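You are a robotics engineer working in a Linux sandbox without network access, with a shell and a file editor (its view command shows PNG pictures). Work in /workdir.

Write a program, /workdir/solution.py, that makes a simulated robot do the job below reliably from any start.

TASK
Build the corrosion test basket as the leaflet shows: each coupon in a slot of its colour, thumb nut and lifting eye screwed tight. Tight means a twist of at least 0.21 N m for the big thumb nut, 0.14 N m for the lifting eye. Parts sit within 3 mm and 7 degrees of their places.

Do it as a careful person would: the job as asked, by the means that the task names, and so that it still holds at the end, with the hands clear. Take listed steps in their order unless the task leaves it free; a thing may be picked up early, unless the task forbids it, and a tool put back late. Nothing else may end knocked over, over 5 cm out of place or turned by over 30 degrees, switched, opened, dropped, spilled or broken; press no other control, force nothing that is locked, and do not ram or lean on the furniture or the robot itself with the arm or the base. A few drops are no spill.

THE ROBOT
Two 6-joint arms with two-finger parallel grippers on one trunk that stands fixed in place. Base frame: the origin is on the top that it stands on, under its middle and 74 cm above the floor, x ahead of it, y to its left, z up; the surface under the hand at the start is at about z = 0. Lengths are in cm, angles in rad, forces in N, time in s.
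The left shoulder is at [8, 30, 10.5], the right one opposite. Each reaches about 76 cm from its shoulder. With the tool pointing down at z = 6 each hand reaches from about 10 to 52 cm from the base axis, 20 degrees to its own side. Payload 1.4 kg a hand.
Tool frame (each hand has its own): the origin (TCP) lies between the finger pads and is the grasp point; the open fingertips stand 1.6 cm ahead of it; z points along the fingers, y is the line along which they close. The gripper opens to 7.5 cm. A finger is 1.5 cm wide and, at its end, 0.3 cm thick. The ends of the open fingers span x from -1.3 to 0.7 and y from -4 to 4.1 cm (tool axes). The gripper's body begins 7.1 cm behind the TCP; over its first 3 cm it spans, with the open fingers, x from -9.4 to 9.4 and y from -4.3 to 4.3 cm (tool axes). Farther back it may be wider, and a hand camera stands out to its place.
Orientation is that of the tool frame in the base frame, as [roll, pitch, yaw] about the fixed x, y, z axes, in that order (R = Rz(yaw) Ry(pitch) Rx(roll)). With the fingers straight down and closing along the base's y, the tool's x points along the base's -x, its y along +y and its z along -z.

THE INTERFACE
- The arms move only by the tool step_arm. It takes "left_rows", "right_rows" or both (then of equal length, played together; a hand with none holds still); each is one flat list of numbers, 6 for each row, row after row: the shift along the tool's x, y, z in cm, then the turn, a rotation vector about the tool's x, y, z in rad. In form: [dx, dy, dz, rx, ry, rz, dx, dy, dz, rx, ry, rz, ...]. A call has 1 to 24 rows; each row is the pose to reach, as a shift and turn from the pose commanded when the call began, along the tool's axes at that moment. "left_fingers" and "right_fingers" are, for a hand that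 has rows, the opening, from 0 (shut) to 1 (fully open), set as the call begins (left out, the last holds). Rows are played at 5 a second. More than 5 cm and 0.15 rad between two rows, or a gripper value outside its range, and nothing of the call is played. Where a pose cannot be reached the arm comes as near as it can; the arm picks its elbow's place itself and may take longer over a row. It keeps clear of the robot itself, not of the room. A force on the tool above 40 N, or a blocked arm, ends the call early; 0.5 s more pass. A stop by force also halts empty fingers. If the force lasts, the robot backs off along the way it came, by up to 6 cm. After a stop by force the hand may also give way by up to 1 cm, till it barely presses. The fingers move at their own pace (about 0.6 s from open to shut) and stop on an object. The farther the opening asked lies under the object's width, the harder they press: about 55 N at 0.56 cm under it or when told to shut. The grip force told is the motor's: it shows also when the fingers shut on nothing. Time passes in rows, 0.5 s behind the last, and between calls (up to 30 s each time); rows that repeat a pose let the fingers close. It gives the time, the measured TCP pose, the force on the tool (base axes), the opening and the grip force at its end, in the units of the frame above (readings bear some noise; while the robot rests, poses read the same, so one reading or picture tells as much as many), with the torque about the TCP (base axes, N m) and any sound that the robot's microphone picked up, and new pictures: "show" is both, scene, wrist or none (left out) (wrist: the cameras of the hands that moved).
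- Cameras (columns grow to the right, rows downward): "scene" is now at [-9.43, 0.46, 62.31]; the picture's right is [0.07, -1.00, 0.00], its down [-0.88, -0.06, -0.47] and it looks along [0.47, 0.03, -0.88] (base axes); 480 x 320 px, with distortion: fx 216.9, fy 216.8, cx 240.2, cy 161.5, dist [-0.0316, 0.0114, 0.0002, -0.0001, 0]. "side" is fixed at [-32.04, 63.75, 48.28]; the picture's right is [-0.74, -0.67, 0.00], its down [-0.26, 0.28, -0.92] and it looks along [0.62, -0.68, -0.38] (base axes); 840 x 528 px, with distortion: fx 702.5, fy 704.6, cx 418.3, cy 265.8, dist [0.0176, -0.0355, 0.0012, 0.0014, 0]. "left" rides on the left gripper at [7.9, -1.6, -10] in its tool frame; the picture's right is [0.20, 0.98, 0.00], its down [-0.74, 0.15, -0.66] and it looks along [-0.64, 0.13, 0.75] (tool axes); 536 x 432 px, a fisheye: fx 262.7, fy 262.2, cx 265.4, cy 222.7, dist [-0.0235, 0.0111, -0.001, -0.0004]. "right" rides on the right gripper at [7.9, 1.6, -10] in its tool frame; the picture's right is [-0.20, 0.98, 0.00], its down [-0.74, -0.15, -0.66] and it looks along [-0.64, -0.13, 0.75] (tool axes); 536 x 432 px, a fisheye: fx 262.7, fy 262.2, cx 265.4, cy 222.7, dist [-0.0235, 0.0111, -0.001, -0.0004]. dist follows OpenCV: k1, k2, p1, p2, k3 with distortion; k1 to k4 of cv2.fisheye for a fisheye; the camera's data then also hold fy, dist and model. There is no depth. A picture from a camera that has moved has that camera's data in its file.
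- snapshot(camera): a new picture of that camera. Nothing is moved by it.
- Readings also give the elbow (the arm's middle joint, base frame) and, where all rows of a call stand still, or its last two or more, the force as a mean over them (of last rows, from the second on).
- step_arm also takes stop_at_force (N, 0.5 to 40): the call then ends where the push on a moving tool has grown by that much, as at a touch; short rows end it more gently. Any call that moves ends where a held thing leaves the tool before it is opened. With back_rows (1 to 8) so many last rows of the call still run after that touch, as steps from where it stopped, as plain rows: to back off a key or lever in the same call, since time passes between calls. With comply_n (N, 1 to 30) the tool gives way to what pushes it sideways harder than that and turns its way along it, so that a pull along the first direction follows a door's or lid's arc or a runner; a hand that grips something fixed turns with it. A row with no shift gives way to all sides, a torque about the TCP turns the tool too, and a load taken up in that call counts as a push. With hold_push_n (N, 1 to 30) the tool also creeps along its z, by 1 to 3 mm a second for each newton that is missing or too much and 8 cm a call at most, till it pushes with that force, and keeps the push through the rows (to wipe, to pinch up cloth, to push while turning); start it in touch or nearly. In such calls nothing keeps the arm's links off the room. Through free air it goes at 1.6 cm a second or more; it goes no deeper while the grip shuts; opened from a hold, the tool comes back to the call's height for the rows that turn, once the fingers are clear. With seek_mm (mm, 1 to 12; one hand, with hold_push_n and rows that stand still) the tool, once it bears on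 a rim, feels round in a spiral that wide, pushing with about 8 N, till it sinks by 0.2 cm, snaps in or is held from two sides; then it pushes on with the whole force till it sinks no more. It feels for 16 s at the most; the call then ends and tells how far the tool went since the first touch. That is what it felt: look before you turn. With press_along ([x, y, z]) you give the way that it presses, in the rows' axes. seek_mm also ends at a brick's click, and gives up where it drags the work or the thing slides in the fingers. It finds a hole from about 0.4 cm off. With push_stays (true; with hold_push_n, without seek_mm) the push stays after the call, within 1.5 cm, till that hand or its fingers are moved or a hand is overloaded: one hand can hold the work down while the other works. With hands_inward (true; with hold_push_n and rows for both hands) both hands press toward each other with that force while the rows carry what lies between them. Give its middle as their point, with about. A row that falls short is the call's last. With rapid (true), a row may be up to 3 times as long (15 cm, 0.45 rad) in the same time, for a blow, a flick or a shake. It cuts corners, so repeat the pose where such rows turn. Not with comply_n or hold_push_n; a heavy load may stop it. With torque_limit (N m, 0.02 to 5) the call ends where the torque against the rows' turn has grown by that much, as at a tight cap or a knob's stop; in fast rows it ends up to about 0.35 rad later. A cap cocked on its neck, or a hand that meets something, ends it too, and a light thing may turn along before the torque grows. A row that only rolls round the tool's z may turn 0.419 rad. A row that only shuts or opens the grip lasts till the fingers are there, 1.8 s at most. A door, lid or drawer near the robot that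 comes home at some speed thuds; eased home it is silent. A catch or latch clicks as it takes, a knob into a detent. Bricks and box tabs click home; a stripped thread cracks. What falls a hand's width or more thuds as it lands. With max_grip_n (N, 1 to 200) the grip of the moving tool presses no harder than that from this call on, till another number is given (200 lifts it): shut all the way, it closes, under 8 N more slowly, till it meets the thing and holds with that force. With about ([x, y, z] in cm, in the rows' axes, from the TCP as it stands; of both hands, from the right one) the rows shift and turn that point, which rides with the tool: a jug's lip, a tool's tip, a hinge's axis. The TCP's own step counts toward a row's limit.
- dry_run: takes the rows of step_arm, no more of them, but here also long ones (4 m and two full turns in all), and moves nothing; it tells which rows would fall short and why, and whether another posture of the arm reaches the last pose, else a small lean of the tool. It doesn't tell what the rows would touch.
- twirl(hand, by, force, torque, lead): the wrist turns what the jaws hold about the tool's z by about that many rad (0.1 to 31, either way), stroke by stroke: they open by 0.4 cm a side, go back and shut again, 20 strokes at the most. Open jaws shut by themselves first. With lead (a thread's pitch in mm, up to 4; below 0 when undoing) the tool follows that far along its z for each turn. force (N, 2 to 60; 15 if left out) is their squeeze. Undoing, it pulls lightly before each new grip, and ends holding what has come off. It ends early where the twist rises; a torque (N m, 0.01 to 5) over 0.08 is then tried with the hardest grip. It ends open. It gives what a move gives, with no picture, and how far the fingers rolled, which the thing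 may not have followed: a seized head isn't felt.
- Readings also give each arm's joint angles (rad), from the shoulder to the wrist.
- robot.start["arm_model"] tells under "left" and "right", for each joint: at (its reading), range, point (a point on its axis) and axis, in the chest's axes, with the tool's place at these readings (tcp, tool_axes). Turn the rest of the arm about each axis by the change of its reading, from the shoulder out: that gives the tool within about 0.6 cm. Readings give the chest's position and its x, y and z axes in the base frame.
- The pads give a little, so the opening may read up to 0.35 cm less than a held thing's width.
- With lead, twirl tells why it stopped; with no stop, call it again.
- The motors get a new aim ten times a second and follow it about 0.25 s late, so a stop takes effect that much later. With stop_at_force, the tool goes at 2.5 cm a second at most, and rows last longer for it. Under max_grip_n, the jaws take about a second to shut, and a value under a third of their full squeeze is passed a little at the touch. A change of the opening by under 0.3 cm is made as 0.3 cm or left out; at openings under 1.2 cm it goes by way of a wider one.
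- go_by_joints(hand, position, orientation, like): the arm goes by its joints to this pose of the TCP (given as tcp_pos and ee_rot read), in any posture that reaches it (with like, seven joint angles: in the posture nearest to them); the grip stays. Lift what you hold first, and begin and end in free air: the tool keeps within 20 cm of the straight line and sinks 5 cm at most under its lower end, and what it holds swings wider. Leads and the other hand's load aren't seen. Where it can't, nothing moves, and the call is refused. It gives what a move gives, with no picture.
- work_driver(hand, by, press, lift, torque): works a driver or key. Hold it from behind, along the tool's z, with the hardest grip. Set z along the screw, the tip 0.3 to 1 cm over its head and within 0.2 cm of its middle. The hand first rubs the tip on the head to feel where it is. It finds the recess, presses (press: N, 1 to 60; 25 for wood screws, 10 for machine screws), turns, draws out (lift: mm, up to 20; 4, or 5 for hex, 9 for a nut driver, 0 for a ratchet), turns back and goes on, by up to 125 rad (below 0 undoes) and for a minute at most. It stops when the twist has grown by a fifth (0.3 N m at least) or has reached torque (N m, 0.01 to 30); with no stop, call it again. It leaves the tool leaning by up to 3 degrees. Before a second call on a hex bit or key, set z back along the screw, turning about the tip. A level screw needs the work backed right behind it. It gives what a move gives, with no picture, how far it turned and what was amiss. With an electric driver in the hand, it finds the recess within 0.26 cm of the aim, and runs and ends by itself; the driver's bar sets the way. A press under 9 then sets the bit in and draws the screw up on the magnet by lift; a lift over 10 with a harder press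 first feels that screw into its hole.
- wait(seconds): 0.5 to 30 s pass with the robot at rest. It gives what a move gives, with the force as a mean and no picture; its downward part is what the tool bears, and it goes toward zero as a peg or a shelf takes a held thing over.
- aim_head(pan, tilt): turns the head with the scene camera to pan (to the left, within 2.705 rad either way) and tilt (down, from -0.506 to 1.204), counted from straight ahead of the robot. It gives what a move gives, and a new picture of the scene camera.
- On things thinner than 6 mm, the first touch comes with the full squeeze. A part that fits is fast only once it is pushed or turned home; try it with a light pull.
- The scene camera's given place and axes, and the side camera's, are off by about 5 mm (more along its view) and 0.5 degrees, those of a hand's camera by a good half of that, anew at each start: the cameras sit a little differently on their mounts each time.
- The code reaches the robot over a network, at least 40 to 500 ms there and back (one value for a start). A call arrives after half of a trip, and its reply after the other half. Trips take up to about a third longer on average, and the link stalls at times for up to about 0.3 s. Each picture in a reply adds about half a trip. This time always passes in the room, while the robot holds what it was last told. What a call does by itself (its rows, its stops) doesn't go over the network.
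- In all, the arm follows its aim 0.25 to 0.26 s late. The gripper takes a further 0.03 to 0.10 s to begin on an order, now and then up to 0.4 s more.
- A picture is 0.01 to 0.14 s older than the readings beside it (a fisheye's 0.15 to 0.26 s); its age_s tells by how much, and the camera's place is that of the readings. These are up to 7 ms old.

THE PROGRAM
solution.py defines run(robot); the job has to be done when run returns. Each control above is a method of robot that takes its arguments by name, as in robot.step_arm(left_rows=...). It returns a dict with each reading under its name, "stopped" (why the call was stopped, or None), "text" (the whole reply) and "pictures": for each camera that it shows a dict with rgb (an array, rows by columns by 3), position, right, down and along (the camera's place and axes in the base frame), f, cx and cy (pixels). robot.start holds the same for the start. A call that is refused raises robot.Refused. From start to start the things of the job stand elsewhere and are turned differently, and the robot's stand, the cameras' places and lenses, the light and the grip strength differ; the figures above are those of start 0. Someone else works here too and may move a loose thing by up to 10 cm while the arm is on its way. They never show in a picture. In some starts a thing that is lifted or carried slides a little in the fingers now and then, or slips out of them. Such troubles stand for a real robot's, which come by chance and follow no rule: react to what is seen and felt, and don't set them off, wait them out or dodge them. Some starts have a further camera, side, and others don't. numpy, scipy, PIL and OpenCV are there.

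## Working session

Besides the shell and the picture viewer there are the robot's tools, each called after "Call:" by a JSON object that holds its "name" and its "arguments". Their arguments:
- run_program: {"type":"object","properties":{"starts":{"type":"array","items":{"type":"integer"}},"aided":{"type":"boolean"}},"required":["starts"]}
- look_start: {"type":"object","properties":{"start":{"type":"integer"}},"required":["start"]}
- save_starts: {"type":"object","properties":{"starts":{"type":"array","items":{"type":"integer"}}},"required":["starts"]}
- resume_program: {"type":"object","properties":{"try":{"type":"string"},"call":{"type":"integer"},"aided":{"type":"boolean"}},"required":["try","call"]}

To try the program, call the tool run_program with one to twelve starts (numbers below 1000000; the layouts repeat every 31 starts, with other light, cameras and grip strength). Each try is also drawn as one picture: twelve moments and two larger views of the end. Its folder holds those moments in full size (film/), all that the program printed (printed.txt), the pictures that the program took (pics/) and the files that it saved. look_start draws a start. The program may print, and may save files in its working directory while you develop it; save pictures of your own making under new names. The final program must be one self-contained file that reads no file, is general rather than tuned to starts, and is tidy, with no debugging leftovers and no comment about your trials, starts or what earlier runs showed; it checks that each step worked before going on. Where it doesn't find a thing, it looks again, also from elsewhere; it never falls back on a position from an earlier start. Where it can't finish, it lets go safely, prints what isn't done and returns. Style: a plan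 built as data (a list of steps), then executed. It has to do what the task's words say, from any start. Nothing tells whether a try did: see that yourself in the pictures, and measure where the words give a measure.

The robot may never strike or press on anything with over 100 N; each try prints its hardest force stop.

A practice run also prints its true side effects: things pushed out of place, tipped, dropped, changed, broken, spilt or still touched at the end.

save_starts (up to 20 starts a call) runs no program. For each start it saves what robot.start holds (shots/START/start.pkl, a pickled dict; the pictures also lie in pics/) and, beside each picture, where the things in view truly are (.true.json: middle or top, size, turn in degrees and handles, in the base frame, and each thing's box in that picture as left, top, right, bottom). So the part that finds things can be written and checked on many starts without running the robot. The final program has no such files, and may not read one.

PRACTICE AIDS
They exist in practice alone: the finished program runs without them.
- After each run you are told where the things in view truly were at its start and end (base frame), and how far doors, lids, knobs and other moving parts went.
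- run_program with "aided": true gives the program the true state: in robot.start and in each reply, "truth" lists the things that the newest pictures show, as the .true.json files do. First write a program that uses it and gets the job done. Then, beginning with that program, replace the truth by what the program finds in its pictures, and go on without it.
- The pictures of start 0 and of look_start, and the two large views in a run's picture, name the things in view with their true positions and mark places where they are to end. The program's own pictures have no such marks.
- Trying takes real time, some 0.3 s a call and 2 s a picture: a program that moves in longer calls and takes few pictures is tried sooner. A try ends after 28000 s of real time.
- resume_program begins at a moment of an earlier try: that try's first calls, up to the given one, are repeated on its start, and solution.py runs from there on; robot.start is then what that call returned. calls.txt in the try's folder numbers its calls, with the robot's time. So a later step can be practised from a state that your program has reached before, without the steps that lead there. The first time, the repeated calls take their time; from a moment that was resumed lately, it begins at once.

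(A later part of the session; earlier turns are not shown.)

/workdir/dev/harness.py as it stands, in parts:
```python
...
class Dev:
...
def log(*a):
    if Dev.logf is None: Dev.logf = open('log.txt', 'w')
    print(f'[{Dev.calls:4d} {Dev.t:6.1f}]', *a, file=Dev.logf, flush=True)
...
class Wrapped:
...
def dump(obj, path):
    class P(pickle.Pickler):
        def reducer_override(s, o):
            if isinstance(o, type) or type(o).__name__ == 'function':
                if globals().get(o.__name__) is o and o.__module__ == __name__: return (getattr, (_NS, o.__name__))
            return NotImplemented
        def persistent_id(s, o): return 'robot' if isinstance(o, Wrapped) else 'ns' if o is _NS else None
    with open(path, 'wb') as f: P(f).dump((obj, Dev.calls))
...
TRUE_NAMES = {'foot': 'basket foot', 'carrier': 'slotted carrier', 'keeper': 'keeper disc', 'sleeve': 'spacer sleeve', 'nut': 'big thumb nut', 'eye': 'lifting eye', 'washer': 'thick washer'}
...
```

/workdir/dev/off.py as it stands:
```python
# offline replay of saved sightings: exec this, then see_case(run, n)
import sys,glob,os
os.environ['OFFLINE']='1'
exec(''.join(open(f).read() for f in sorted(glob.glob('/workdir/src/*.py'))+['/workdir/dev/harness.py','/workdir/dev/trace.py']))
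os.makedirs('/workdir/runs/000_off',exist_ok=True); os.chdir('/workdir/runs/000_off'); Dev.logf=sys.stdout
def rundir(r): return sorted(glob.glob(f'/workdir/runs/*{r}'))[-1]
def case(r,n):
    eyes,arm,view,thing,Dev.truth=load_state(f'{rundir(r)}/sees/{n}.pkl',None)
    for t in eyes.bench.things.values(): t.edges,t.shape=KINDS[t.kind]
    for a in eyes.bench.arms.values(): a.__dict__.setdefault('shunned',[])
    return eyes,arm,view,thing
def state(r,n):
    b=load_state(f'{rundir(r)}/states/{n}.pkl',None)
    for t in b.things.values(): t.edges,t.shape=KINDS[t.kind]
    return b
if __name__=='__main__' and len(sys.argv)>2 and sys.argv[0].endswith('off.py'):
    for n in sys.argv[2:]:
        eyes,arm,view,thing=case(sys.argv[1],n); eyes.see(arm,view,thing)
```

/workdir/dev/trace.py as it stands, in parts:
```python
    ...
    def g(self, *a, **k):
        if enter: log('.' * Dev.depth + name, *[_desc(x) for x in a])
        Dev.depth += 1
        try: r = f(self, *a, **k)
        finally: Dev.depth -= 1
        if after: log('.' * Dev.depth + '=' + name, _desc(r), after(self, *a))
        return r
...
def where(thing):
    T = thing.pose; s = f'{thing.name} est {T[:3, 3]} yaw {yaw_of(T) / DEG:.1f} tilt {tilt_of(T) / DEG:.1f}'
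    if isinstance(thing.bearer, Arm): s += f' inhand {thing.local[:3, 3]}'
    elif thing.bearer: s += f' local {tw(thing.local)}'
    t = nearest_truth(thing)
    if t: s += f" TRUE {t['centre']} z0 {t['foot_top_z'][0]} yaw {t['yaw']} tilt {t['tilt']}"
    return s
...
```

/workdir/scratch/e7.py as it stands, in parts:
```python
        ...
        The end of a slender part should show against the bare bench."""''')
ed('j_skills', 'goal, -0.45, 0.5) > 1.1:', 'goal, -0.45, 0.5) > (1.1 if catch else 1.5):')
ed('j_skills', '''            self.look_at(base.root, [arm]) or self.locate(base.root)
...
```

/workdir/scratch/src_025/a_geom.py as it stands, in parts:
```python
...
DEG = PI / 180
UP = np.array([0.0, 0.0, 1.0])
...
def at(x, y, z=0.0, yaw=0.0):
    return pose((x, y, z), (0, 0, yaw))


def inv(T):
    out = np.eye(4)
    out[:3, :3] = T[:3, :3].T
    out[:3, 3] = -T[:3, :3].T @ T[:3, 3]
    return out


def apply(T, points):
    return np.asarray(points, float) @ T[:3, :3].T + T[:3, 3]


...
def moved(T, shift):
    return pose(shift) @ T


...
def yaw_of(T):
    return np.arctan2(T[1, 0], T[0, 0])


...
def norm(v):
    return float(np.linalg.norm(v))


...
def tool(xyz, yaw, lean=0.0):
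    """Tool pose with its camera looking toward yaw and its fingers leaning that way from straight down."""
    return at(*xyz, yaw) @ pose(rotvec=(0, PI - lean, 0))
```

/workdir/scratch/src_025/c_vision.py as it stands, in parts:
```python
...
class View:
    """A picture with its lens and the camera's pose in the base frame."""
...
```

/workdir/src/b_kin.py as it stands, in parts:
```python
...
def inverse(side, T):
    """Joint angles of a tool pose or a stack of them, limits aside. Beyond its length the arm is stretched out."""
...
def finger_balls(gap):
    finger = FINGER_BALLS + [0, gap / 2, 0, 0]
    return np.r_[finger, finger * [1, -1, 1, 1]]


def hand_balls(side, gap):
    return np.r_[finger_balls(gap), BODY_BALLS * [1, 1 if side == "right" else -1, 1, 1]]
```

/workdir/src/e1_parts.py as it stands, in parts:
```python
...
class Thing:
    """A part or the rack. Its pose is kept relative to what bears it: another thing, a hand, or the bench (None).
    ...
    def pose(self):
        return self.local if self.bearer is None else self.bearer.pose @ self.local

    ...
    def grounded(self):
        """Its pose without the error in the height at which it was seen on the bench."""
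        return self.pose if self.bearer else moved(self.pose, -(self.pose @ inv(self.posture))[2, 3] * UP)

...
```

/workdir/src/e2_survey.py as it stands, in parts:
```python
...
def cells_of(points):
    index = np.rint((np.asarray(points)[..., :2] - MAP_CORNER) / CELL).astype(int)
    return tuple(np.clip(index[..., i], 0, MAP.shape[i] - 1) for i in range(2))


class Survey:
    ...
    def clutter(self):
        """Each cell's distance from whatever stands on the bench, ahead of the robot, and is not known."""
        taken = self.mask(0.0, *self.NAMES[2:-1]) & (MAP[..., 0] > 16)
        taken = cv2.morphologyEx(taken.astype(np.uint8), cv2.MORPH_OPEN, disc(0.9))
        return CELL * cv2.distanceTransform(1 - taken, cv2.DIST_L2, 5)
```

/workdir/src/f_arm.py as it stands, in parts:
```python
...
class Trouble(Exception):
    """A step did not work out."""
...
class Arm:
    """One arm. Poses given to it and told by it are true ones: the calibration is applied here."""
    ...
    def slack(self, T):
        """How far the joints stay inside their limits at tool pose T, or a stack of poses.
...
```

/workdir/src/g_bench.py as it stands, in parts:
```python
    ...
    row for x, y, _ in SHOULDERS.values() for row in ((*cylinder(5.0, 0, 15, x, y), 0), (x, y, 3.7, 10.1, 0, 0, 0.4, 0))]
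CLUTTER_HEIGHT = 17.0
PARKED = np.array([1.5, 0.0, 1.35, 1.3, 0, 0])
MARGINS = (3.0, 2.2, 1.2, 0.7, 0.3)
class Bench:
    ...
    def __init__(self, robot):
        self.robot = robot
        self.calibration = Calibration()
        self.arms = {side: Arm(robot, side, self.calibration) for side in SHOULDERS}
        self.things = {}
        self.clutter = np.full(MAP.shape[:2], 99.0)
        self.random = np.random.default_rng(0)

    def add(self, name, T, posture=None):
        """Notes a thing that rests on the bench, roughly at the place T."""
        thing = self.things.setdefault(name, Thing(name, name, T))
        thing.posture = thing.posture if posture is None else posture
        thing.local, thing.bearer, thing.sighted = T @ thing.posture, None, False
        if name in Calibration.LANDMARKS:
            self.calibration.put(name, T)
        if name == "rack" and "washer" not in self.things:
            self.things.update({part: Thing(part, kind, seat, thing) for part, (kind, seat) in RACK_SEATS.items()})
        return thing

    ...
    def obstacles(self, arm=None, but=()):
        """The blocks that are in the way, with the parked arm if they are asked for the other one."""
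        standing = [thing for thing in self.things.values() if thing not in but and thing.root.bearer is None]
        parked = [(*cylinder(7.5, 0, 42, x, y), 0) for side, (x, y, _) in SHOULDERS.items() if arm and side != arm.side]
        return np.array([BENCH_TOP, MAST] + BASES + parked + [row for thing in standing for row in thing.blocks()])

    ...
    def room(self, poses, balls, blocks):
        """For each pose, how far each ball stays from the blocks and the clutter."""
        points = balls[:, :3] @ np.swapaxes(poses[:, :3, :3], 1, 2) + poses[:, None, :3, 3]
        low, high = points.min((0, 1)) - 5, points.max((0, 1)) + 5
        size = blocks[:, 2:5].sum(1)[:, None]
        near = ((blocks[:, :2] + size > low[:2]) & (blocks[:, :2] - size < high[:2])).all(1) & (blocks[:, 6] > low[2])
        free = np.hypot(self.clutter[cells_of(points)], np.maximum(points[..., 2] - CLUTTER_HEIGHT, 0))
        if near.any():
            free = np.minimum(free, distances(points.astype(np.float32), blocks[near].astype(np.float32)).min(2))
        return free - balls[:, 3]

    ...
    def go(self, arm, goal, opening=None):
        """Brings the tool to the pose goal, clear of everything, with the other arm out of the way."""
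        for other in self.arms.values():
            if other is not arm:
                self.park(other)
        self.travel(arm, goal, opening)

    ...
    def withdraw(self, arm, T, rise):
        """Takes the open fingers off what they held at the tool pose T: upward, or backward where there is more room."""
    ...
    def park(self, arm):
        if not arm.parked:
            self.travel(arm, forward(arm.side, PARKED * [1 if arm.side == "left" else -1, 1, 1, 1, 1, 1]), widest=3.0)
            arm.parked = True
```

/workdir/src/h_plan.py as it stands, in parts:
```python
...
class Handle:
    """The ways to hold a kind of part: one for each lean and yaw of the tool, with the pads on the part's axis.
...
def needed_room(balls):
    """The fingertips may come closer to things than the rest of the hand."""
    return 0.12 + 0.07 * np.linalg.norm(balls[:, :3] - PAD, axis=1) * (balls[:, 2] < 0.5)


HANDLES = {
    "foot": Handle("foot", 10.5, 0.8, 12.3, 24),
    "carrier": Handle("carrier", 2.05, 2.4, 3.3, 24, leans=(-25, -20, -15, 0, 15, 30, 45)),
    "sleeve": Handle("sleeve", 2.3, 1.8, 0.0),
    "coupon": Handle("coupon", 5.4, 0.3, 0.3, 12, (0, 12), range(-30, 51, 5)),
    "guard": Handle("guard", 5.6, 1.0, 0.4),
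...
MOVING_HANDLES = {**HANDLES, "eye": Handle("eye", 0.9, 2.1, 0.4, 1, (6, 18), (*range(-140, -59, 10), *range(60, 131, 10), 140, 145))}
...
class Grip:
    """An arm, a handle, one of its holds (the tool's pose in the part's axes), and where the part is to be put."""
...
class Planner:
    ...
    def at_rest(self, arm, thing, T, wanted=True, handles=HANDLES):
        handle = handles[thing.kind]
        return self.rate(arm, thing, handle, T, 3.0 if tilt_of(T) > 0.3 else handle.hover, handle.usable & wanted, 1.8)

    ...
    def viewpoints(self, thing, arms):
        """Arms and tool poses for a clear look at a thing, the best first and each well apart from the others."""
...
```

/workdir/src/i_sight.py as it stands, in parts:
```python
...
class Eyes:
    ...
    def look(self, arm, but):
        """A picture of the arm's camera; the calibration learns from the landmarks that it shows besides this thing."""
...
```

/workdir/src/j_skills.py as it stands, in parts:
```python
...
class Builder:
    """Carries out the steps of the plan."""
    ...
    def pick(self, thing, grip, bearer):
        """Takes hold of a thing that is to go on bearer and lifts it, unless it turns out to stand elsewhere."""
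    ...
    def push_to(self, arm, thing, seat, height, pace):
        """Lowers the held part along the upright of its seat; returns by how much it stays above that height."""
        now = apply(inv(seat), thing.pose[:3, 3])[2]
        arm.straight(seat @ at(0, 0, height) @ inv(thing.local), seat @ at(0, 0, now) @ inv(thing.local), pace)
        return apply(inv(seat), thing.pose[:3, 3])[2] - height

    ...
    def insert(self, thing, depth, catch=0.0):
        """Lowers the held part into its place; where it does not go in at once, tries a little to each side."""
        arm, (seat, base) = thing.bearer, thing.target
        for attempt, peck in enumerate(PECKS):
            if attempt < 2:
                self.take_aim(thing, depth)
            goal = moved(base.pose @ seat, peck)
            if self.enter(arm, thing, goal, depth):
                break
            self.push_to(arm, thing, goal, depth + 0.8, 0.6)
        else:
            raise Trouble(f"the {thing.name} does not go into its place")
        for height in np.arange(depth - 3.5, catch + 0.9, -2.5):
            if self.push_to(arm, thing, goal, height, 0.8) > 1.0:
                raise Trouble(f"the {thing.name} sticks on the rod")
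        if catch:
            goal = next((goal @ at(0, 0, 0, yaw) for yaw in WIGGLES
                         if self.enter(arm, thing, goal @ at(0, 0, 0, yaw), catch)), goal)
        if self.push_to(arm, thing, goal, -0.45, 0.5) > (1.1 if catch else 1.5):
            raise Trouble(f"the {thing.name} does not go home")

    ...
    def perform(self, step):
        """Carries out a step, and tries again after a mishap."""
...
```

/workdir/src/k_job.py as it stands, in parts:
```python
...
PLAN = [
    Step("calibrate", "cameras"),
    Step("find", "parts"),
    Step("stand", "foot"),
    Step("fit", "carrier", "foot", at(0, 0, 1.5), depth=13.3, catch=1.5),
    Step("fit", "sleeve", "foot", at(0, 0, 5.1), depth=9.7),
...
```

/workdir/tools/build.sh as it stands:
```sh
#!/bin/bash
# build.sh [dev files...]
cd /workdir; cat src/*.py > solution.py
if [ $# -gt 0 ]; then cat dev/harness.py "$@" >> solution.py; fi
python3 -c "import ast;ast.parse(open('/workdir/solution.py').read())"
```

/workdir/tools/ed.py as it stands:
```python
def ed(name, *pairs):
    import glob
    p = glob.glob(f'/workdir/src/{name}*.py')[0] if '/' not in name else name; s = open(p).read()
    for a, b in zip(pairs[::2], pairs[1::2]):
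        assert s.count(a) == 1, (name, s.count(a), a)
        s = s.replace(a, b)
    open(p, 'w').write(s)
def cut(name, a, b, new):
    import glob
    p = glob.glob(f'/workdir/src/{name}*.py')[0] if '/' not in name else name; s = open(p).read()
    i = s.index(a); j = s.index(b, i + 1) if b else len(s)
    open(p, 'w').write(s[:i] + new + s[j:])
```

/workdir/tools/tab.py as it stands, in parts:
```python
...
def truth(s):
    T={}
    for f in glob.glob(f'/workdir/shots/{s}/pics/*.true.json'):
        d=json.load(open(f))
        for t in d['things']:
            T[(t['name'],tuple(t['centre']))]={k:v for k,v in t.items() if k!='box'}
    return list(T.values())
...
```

View /workdir/scratch/a.png

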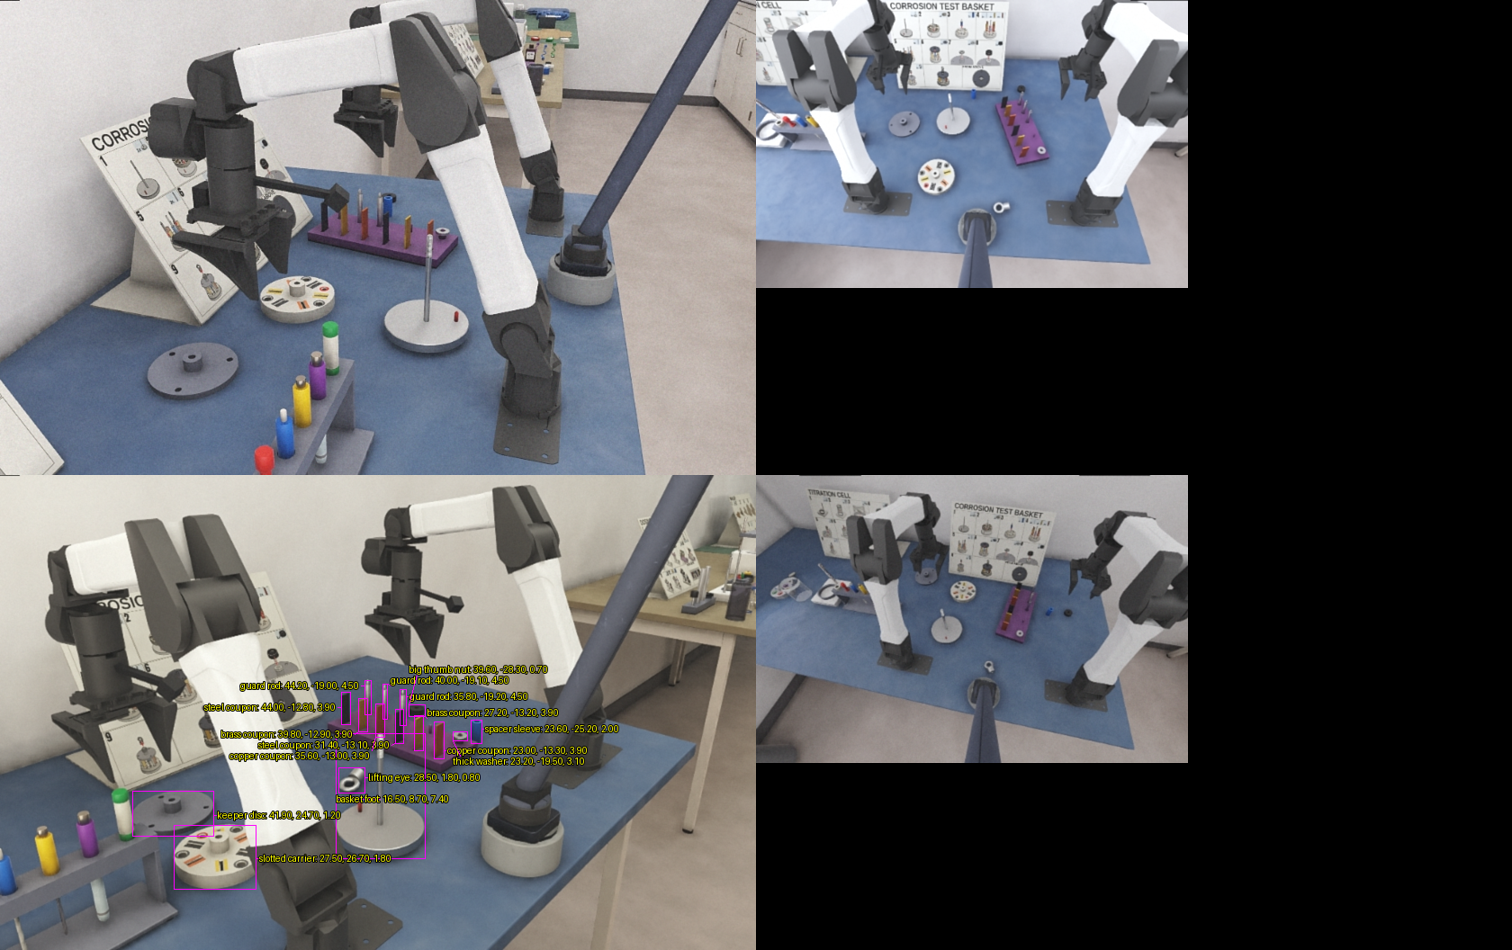

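```bash
cd /workdir && cat > scratch/q.py <<'E'
exec(open('/workdir/dev/off.py').read().split("if __name__")[0])
b=state('026_start29',498); t=b.things['eye']; h=MOVING_HANDLES['eye']
print(t.pose[:3,3], t.middle, yaw_of(t.pose)/DEG)
for arm in b.arms:
    for i,lean in enumerate((*range(-140, -59, 10), *range(60, 131, 10), 140, 145)):
        for y in (6,18):
            T=t.grounded@h.holds[i,y]; s=min(arm.slack(T),arm.slack(moved(T,3*UP)))
            if s>-.25 and T[2,2]<0:
                balls=np.r_[hand_balls(arm.side,3.9),finger_balls(2.1)]
                room=b.bench.room(T[None],balls,b.bench.obstacles(arm,[t]))[0]; r=room/needed_room(balls)
                print(arm.side,lean,y,round(s,2),inverse(arm.side,T),h.usable[i,y],r.min().round(2),balls[r.argmin()],apply(T,balls[r.argmin(),:3]))
E
python3 scratch/q.py; grep -n "eye est" runs/026_start29/log.txt | cut -c1-200
```

```text
[  7.6 -10.9  -0.8] [ 7.34 -8.68 -1.31] -173.38665528916403
left -110 6 0.0 [-1.52  0.88  1.    1.38 -0.01  0.07] True 0.56 [ -4.4  -0.  -22.    4.5] [  8.33 -17.22  23.59]
left -100 6 0.3 [-1.53  0.67  1.33  1.09  0.    0.07] True -0.9 [  8.6   -1.75 -10.9    1.9 ] [ 4.7  -1.13 12.74]
left -90 6 0.58 [-1.53  0.49  1.6   0.82  0.02  0.08] True -1.51 [  8.6   -1.75 -10.9    1.9 ] [ 4.49  0.72 10.98]
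left -80 6 0.84 [-1.54  0.34  1.84  0.55  0.03  0.08] True -1.24 [  8.6   -1.75 -10.9    1.9 ] [4.31 2.24 8.91]
left -70 6 0.84 [-1.55  0.22  2.07  0.28  0.05  0.08] True -0.8 [  8.6   -1.75 -10.9    1.9 ] [4.18 3.38 6.61]
left -60 6 0.73 [-1.56  0.12  2.28 -0.01  0.07  0.07] True -1.29 [  8.6   -1.75 -10.9    1.9 ] [4.1  4.11 4.15]
right 60 18 -0.13 [ 1.58  0.71  1.69  1.49 -0.07  0.08] True -3.56 [-8.2   3.8  -8.3   1.25] [2.29 1.89 2.46]
right 70 18 -0.0 [ 1.57  0.55  1.81  1.35 -0.06  0.1 ] True -3.23 [-8.    2.85 -5.5   0.9 ] [ 3.47 -0.08  2.36]
right 80 18 0.13 [ 1.56  0.38  1.94  1.22 -0.05  0.11] True -3.02 [-8.2   3.8  -8.3   1.25] [2.42 0.72 6.64]
right 90 18 0.26 [ 1.55  0.21  2.08  1.08 -0.03  0.13] True -2.96 [-8.2   3.8  -8.3   1.25] [ 2.55 -0.39  8.51]
right 100 18 0.39 [ 1.54  0.03  2.22  0.94 -0.01  0.15] True -2.31 [-8.2   3.8  -8.3   1.25] [ 2.72 -1.8  10.16]
right 110 18 0.52 [ 1.52 -0.15  2.36  0.81  0.02  0.17] True -1.34 [-9.6   2.85 -5.5   0.9 ] [ 3.66 -1.65  8.93]
right 120 18 0.5 [ 1.49 -0.33  2.5   0.68  0.06  0.19] True -0.38 [-9.6   2.85 -5.5   0.9 ] [ 3.82 -3.11 10.34]
right 130 18 0.36 [ 1.45 -0.53  2.65  0.56  0.11  0.21] True 0.0 [  8.6    1.75 -10.9    1.9 ] [  7.26 -23.21   8.02]
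right 140 18 0.22 [ 1.39 -0.74  2.79  0.46  0.17  0.24] True -0.8 [  8.6    1.75 -10.9    1.9 ] [  7.38 -24.19   5.65]
right 145 18 0.14 [ 1.36 -0.85  2.86  0.43  0.22  0.25] True -1.07 [  8.6    1.75 -10.9    1.9 ] [  7.41 -24.52   4.4 ]
47:[  29   71.2] ..=see True right eye est [  7.6 -10.9  -0.8] yaw -173.4 tilt 103.0 TRUE [6.5, -6.7, 0.8] z0 -0.7 yaw -168.0 tilt 104
```

```bash
cd /workdir && grep -B12 -A6 "left the tool" runs/025_start25/log.txt | cut -c1-180 | head -40; python3 - <<'E'
import json
d=json.load(open('/workdir/shots/1/pics/000_scene.true.json'))
print(json.dumps(d)[:1500])
E
ls runs/026_start18 runs/026_start18/pics | head -40; ls runs/026_start18/pics | tail -5
```

```text
[ 318  593.6] .=see True right guard rod 3 est [13.66  3.7   2.05] yaw 7.9 tilt 0.5 local [   3.98   -2.3     0.4     0.      0.   -135.01] TRUE [14.1, 4.1, 6.1] z0 2.0 yaw -80.0 t
[ 318  593.6] STATE 318 fit keeper
[ 318  593.6] fit <fit keeper>
[ 318  593.6] .fetch <fit keeper>
[ 318  593.6] ..review
[ 319  593.6] ..pick keeper grip(2.4 left) foot
[ 319  593.6] ...=route [[1.33 0.14 1.5  1.18 0.13 0.36],[-1.5  -0.    1.35  1.3   0.    0.  ]] right to [  8.27 -61.97  24.86] lean 28
[ 321  603.8] ...=route [[ 1.51 -0.01  1.1   1.38  0.   -0.  ],[ 0.04  0.1   1.56  1.36 -0.34 -1.74],[ 0.04  0.28  1.77  1.15 -0.34 -1.74]] left to [39.13 29.76  5.29] lean 20
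[ 324  613.3]   fit131 sight_keeper share 0.99 n 97 moved [-0.14  0.11 -0.31  0.25 -0.43 -0.08]
[ 324  613.3] ...=see True left keeper est [39.1  29.37 -0.28] yaw 128.1 tilt 0.4 TRUE [38.8, 30.3, 1.2] z0 0.0 yaw 10.0 tilt 0
[ 326  617.5] ...=settle None miss [0.01 0.05 0.05] rot [-0.16 -0.18  0.03] droop [-2 -1 -2 -2  2  0]
[ 327  619.7] ...=fingers None tcp [39.13 29.77  2.5 ] lean 20 gap 2.29 F [ 0.2  0.5 -0.2] lag [-5  0 -3 -3  3  1]
[ 328  621.6]   ! step_arm stopped in row 7 (left hand): the held thing left the tool; the commanded pose is now the measured one | stopped in row 7 (left hand): the held thing lef
[ 328  621.6] TROUBLE the left arm was stopped: stopped in row 7 (left hand): the held thing left the tool; the commanded pose is now the measured one
[ 328  621.6] recover <fit keeper>
[ 329  623.4] .locate keeper
[ 329  623.4] ..look_at keeper [left,right]
[ 329  623.4] ...=route [[ 0.04  0.25  1.62  1.33 -0.35 -1.74],[-0.02 -0.11  1.75  1.16  0.    0.  ],[-0.02 -0.12  1.84  1.08  0.    0.  ]] left to [33.97 29.46 15.01] lean 20
[ 331  628.3]   fit132 sight_keeper share 1.00 n 66 moved [-0.1  -0.06 -0.24  0.12 -0.15 -0.08]
[ 331  628.3]   fit133 sight_keeper share 1.00 n 102 moved [ 0.    0.   -0.    0.02 -0.01  0.06]
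{"time_s": 0.0, "things": [{"name": "basket foot", "centre": [21.1, 18.2, 7.4], "size": [12.0, 12.0, 14.8], "yaw": -76.0, "tilt": 0, "foot_top_z": [0.0, 14.8], "box": [195, 149, 229, 188]}, {"name": "slotted carrier", "centre": [41.5, 16.2, 1.8], "size": [11.2, 11.2, 3.6], "yaw": -55.0, "tilt": 0, "foot_top_z": [0.0, 3.6], "box": [216, 118, 244, 142]}, {"name": "keeper disc", "centre": [47.9, 35.9, 1.2], "size": [11.2, 11.2, 2.4], "yaw": 127.0, "tilt": 0, "foot_top_z": [0.0, 2.4], "box": [177, 103, 202, 123]}, {"name": "copper coupon", "centre": [25.0, -3.8, 3.9], "size": [2.0, 0.3, 7.0], "yaw": -101.0, "tilt": 0, "foot_top_z": [0.4, 7.4], "box": [272, 162, 281, 173]}, {"name": "brass coupon", "centre": [41.5, -6.9, 3.9], "size": [2.0, 0.3, 7.0], "yaw": -101.0, "tilt": 0, "foot_top_z": [0.4, 7.4], "box": [285, 126, 293, 136]}, {"name": "steel coupon", "centre": [33.2, -5.3, 3.9], "size": [2.0, 0.3, 7.0], "yaw": -101.0, "tilt": 0, "foot_top_z": [0.4, 7.4], "box": [279, 143, 287, 154]}, {"name": "copper coupon", "centre": [37.3, -6.1, 3.9], "size": [2.0, 0.3, 7.0], "yaw": -101.0, "tilt": 0, "foot_top_z": [0.4, 7.4], "box": [282, 134, 290, 145]}, {"name": "brass coupon", "centre": [29.1, -4.6, 3.9], "size": [2.0, 0.3, 7.0], "yaw": -101.0, "tilt": 0, "foot_top_z": [0.4, 7.4], "box": [276, 152, 284, 164]}, {"name": "steel coupon", "centre": [45.6, -7.7, 3.9], "size": [2.0, 0.3, 7.0], "yaw": -101.0, "tilt": 0, "foot_top_z": [0.4, 7.4], "box": [289, 119, 296, 129]}, {"name": "guard 
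runs/026_start18:
calls.txt
film
film.png
fits
log.txt
pics
printed.txt
sees
solution.py
states

runs/026_start18/pics:
000_left.json
000_left.png
000_right.json
000_right.png
000_scene.json
000_scene.png
000_side.json
000_side.png
001_left.json
001_left.png
005_right.json
005_right.png
009_scene.json
009_scene.png
010_scene.json
010_scene.png
014_left.json
014_left.png
016_left.json
016_left.png
019_left.json
019_left.png
021_left.json
021_left.png
024_left.json
024_left.png
027_left.json
251_right.png
252_scene.json
252_scene.png
254_right.json
254_right.png
```

```bash
cd /workdir && PYTHONPATH=tools python3 - <<'E'
from ed import *
ed('g_bench', '''CLUTTER_HEIGHT = 17.0
''', '''# What stands on the bench besides the parts is low; farther ahead stand leaflets, which are taller and lean back.
CLUTTER_HEIGHT, LEAFLETS_FROM, LEAFLET_HEIGHT, LEAFLET_LEAN = 17.0, 42.0, 30.0, 0.4
''', '''        free = np.hypot(self.clutter[cells_of(points)], np.maximum(points[..., 2] - CLUTTER_HEIGHT, 0))
''', '''        x, y, z = np.moveaxis(points, -1, 0)
        footing = np.stack([np.clip(LEAFLETS_FROM, x - LEAFLET_LEAN * np.abs(z), x), y], -1)
        above = z - np.where(x > LEAFLETS_FROM, LEAFLET_HEIGHT, CLUTTER_HEIGHT)
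        free = np.hypot(self.clutter[cells_of(footing)], np.maximum(above, 0))
''', '''        self.random = np.random.default_rng(0)
''', '''        self.random = np.random.default_rng(0)
''', '''        thing = self.things.setdefault(name, Thing(name, name, T))
''', '''        thing = self.things[name] = self.things.get(name) or Thing(name, name, T)
''')
ed('j_skills', '''            if self.push_to(arm, thing, goal, height, 0.8) > 1.0:
                raise Trouble(f"the {thing.name} sticks on the rod")
''', '''            short = self.push_to(arm, thing, goal, height, 0.8)
            if short > 1.0 and not catch and height + short < depth - 2.5:
                return  # It binds on the rod in the grip, and slides home when the fingers ease.
            if short > 1.0:
                raise Trouble(f"the {thing.name} sticks on the rod")
''')
E
cat > dev/slip.py <<'E'
# ---- simulated slips: Dev.slips maps a part's name to the number of commands after the grip at which it is let go
Dev.slips = {}; Dev.fuse = None
_play = Arm.play
def _play_slip(self, commands, opening=None, **options):
    if Dev.fuse is not None and Dev.fuse[0] is self and opening is None:
        commands = np.array(commands)
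        if len(commands) > Dev.fuse[1]:
            k, Dev.fuse = Dev.fuse[1], None
            if k: _play(self, commands[:k], **options)
            try: _play(self, np.r_[commands[k:k + 2]], self.gap + 0.45)
            except Trouble: pass
            _play(self, [self.aim] * 3, 0)
            self.aim_known = True
            log('SIMULATED SLIP at', self.pose[:3, 3])
            raise Trouble('simulated slip')
        Dev.fuse[1] -= len(commands)
    return _play(self, commands, opening, **options)
Arm.play = _play_slip
_fits = Handle.fits
def _fits_slip(self, gap):
    f = sys._getframe(1)
    if f.f_code.co_name == 'pick' and f.f_locals['thing'].name in Dev.slips and _fits(self, gap):
        Dev.fuse = [f.f_locals['arm'], Dev.slips.pop(f.f_locals['thing'].name)]
    return _fits(self, gap)
Handle.fits = _fits_slip
E
cat > dev/r3.py <<'E'
def run(robot):
    robot = Wrapped(robot); b = Builder(robot, PLAN); rng = np.random.default_rng(int(abs(robot.start['left_tcp_pos'][0]) * 1000 + robot.start['right_tcp_pos'][2] * 100))
    for step in PLAN[:2]: b.perform(step)
    names = [f'coupon {rng.integers(1, 7)}', f'guard rod {rng.integers(1, 4)}', str(rng.choice(['sleeve', 'nut', 'washer', 'eye'])), f'coupon {rng.integers(1, 7)}']
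    for i, name in enumerate(dict.fromkeys(names)):
        try:
            thing = b.things[name]; goal = at(22, 3, 2.0)
            grips = []
            for arm in b.arms:
                h = HANDLES[thing.kind]; m = b.planner.at_rest(arm, thing, thing.grounded)
                grips.append(Grip(m.max(), arm, h, h.holds.reshape(-1, 4, 4)[m.argmax()], goal))
            grip = max(grips, key=lambda g: g.merit); Dev.slips[name] = k = int(rng.integers(5, 16))
            try:
                for _ in range(3):
                    if not thing.held: b.pick(thing, grip, None)
                b.bench.go(grip.arm, tool((20, 0, 16), 1.0 if grip.arm.side == 'right' else -1.0, .4))
                log('no slip', name); return
            except Trouble as e:
                if 'simulated' not in str(e): raise
            arm = grip.arm; arm.load = 0; last = thing.pose; thing.local, thing.bearer = at(0, 0, -50), None
            first = arm.look()
            b.bench.withdraw(arm, arm.pose, 3); b.bench.park(arm)
            scene = View(robot.snapshot(camera='scene')['pictures']['scene']); truth = dict(Dev.truth)
            kinds = [TRUE_NAMES[thing.kind]] if thing.kind in TRUE_NAMES else ['guard rod'] if thing.kind == 'guard' else [c + ' coupon' for c in ('copper', 'brass', 'steel')]
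            others = [o for o in b.things.values() if o.kind == thing.kind and o is not thing]
            t = max((t for n in kinds for t in truth.get(n, [])), key=lambda t: min([norm(o.middle - t['centre']) for o in others] + [9]) + (t['tilt'] > 8))
            print(name, 'k', k, 'from', last[:3, 3], 'to', t['centre'], t['yaw'], t['tilt'], t['foot_top_z'], 'in rack', apply(inv(b.things['rack'].pose), t['centre']))
            thing.local = at(*t['centre'], (t['yaw']) * DEG) @ pose(rotvec=(t['tilt'] * DEG, 0, 0)) @ at(0, 0, -thing.shape[-1][-1] / 2)
            views = [first]
            for a, T in b.planner.viewpoints(thing, [arm])[:3]:
                b.bench.go(a, T @ at(0, 0, -3), Arm.OPEN); views.append(b.eyes.look(a, thing))
            c, b.bench.clutter = b.bench.clutter, None
            dump((b, thing, arm, last, scene, views, t), f'drop{i}.pkl'); b.bench.clutter = c
        except Trouble as e: print(name, 'trouble', e)
E
tools/build.sh dev/trace.py dev/slip.py dev/r3.py
```

```text
(no output)
```

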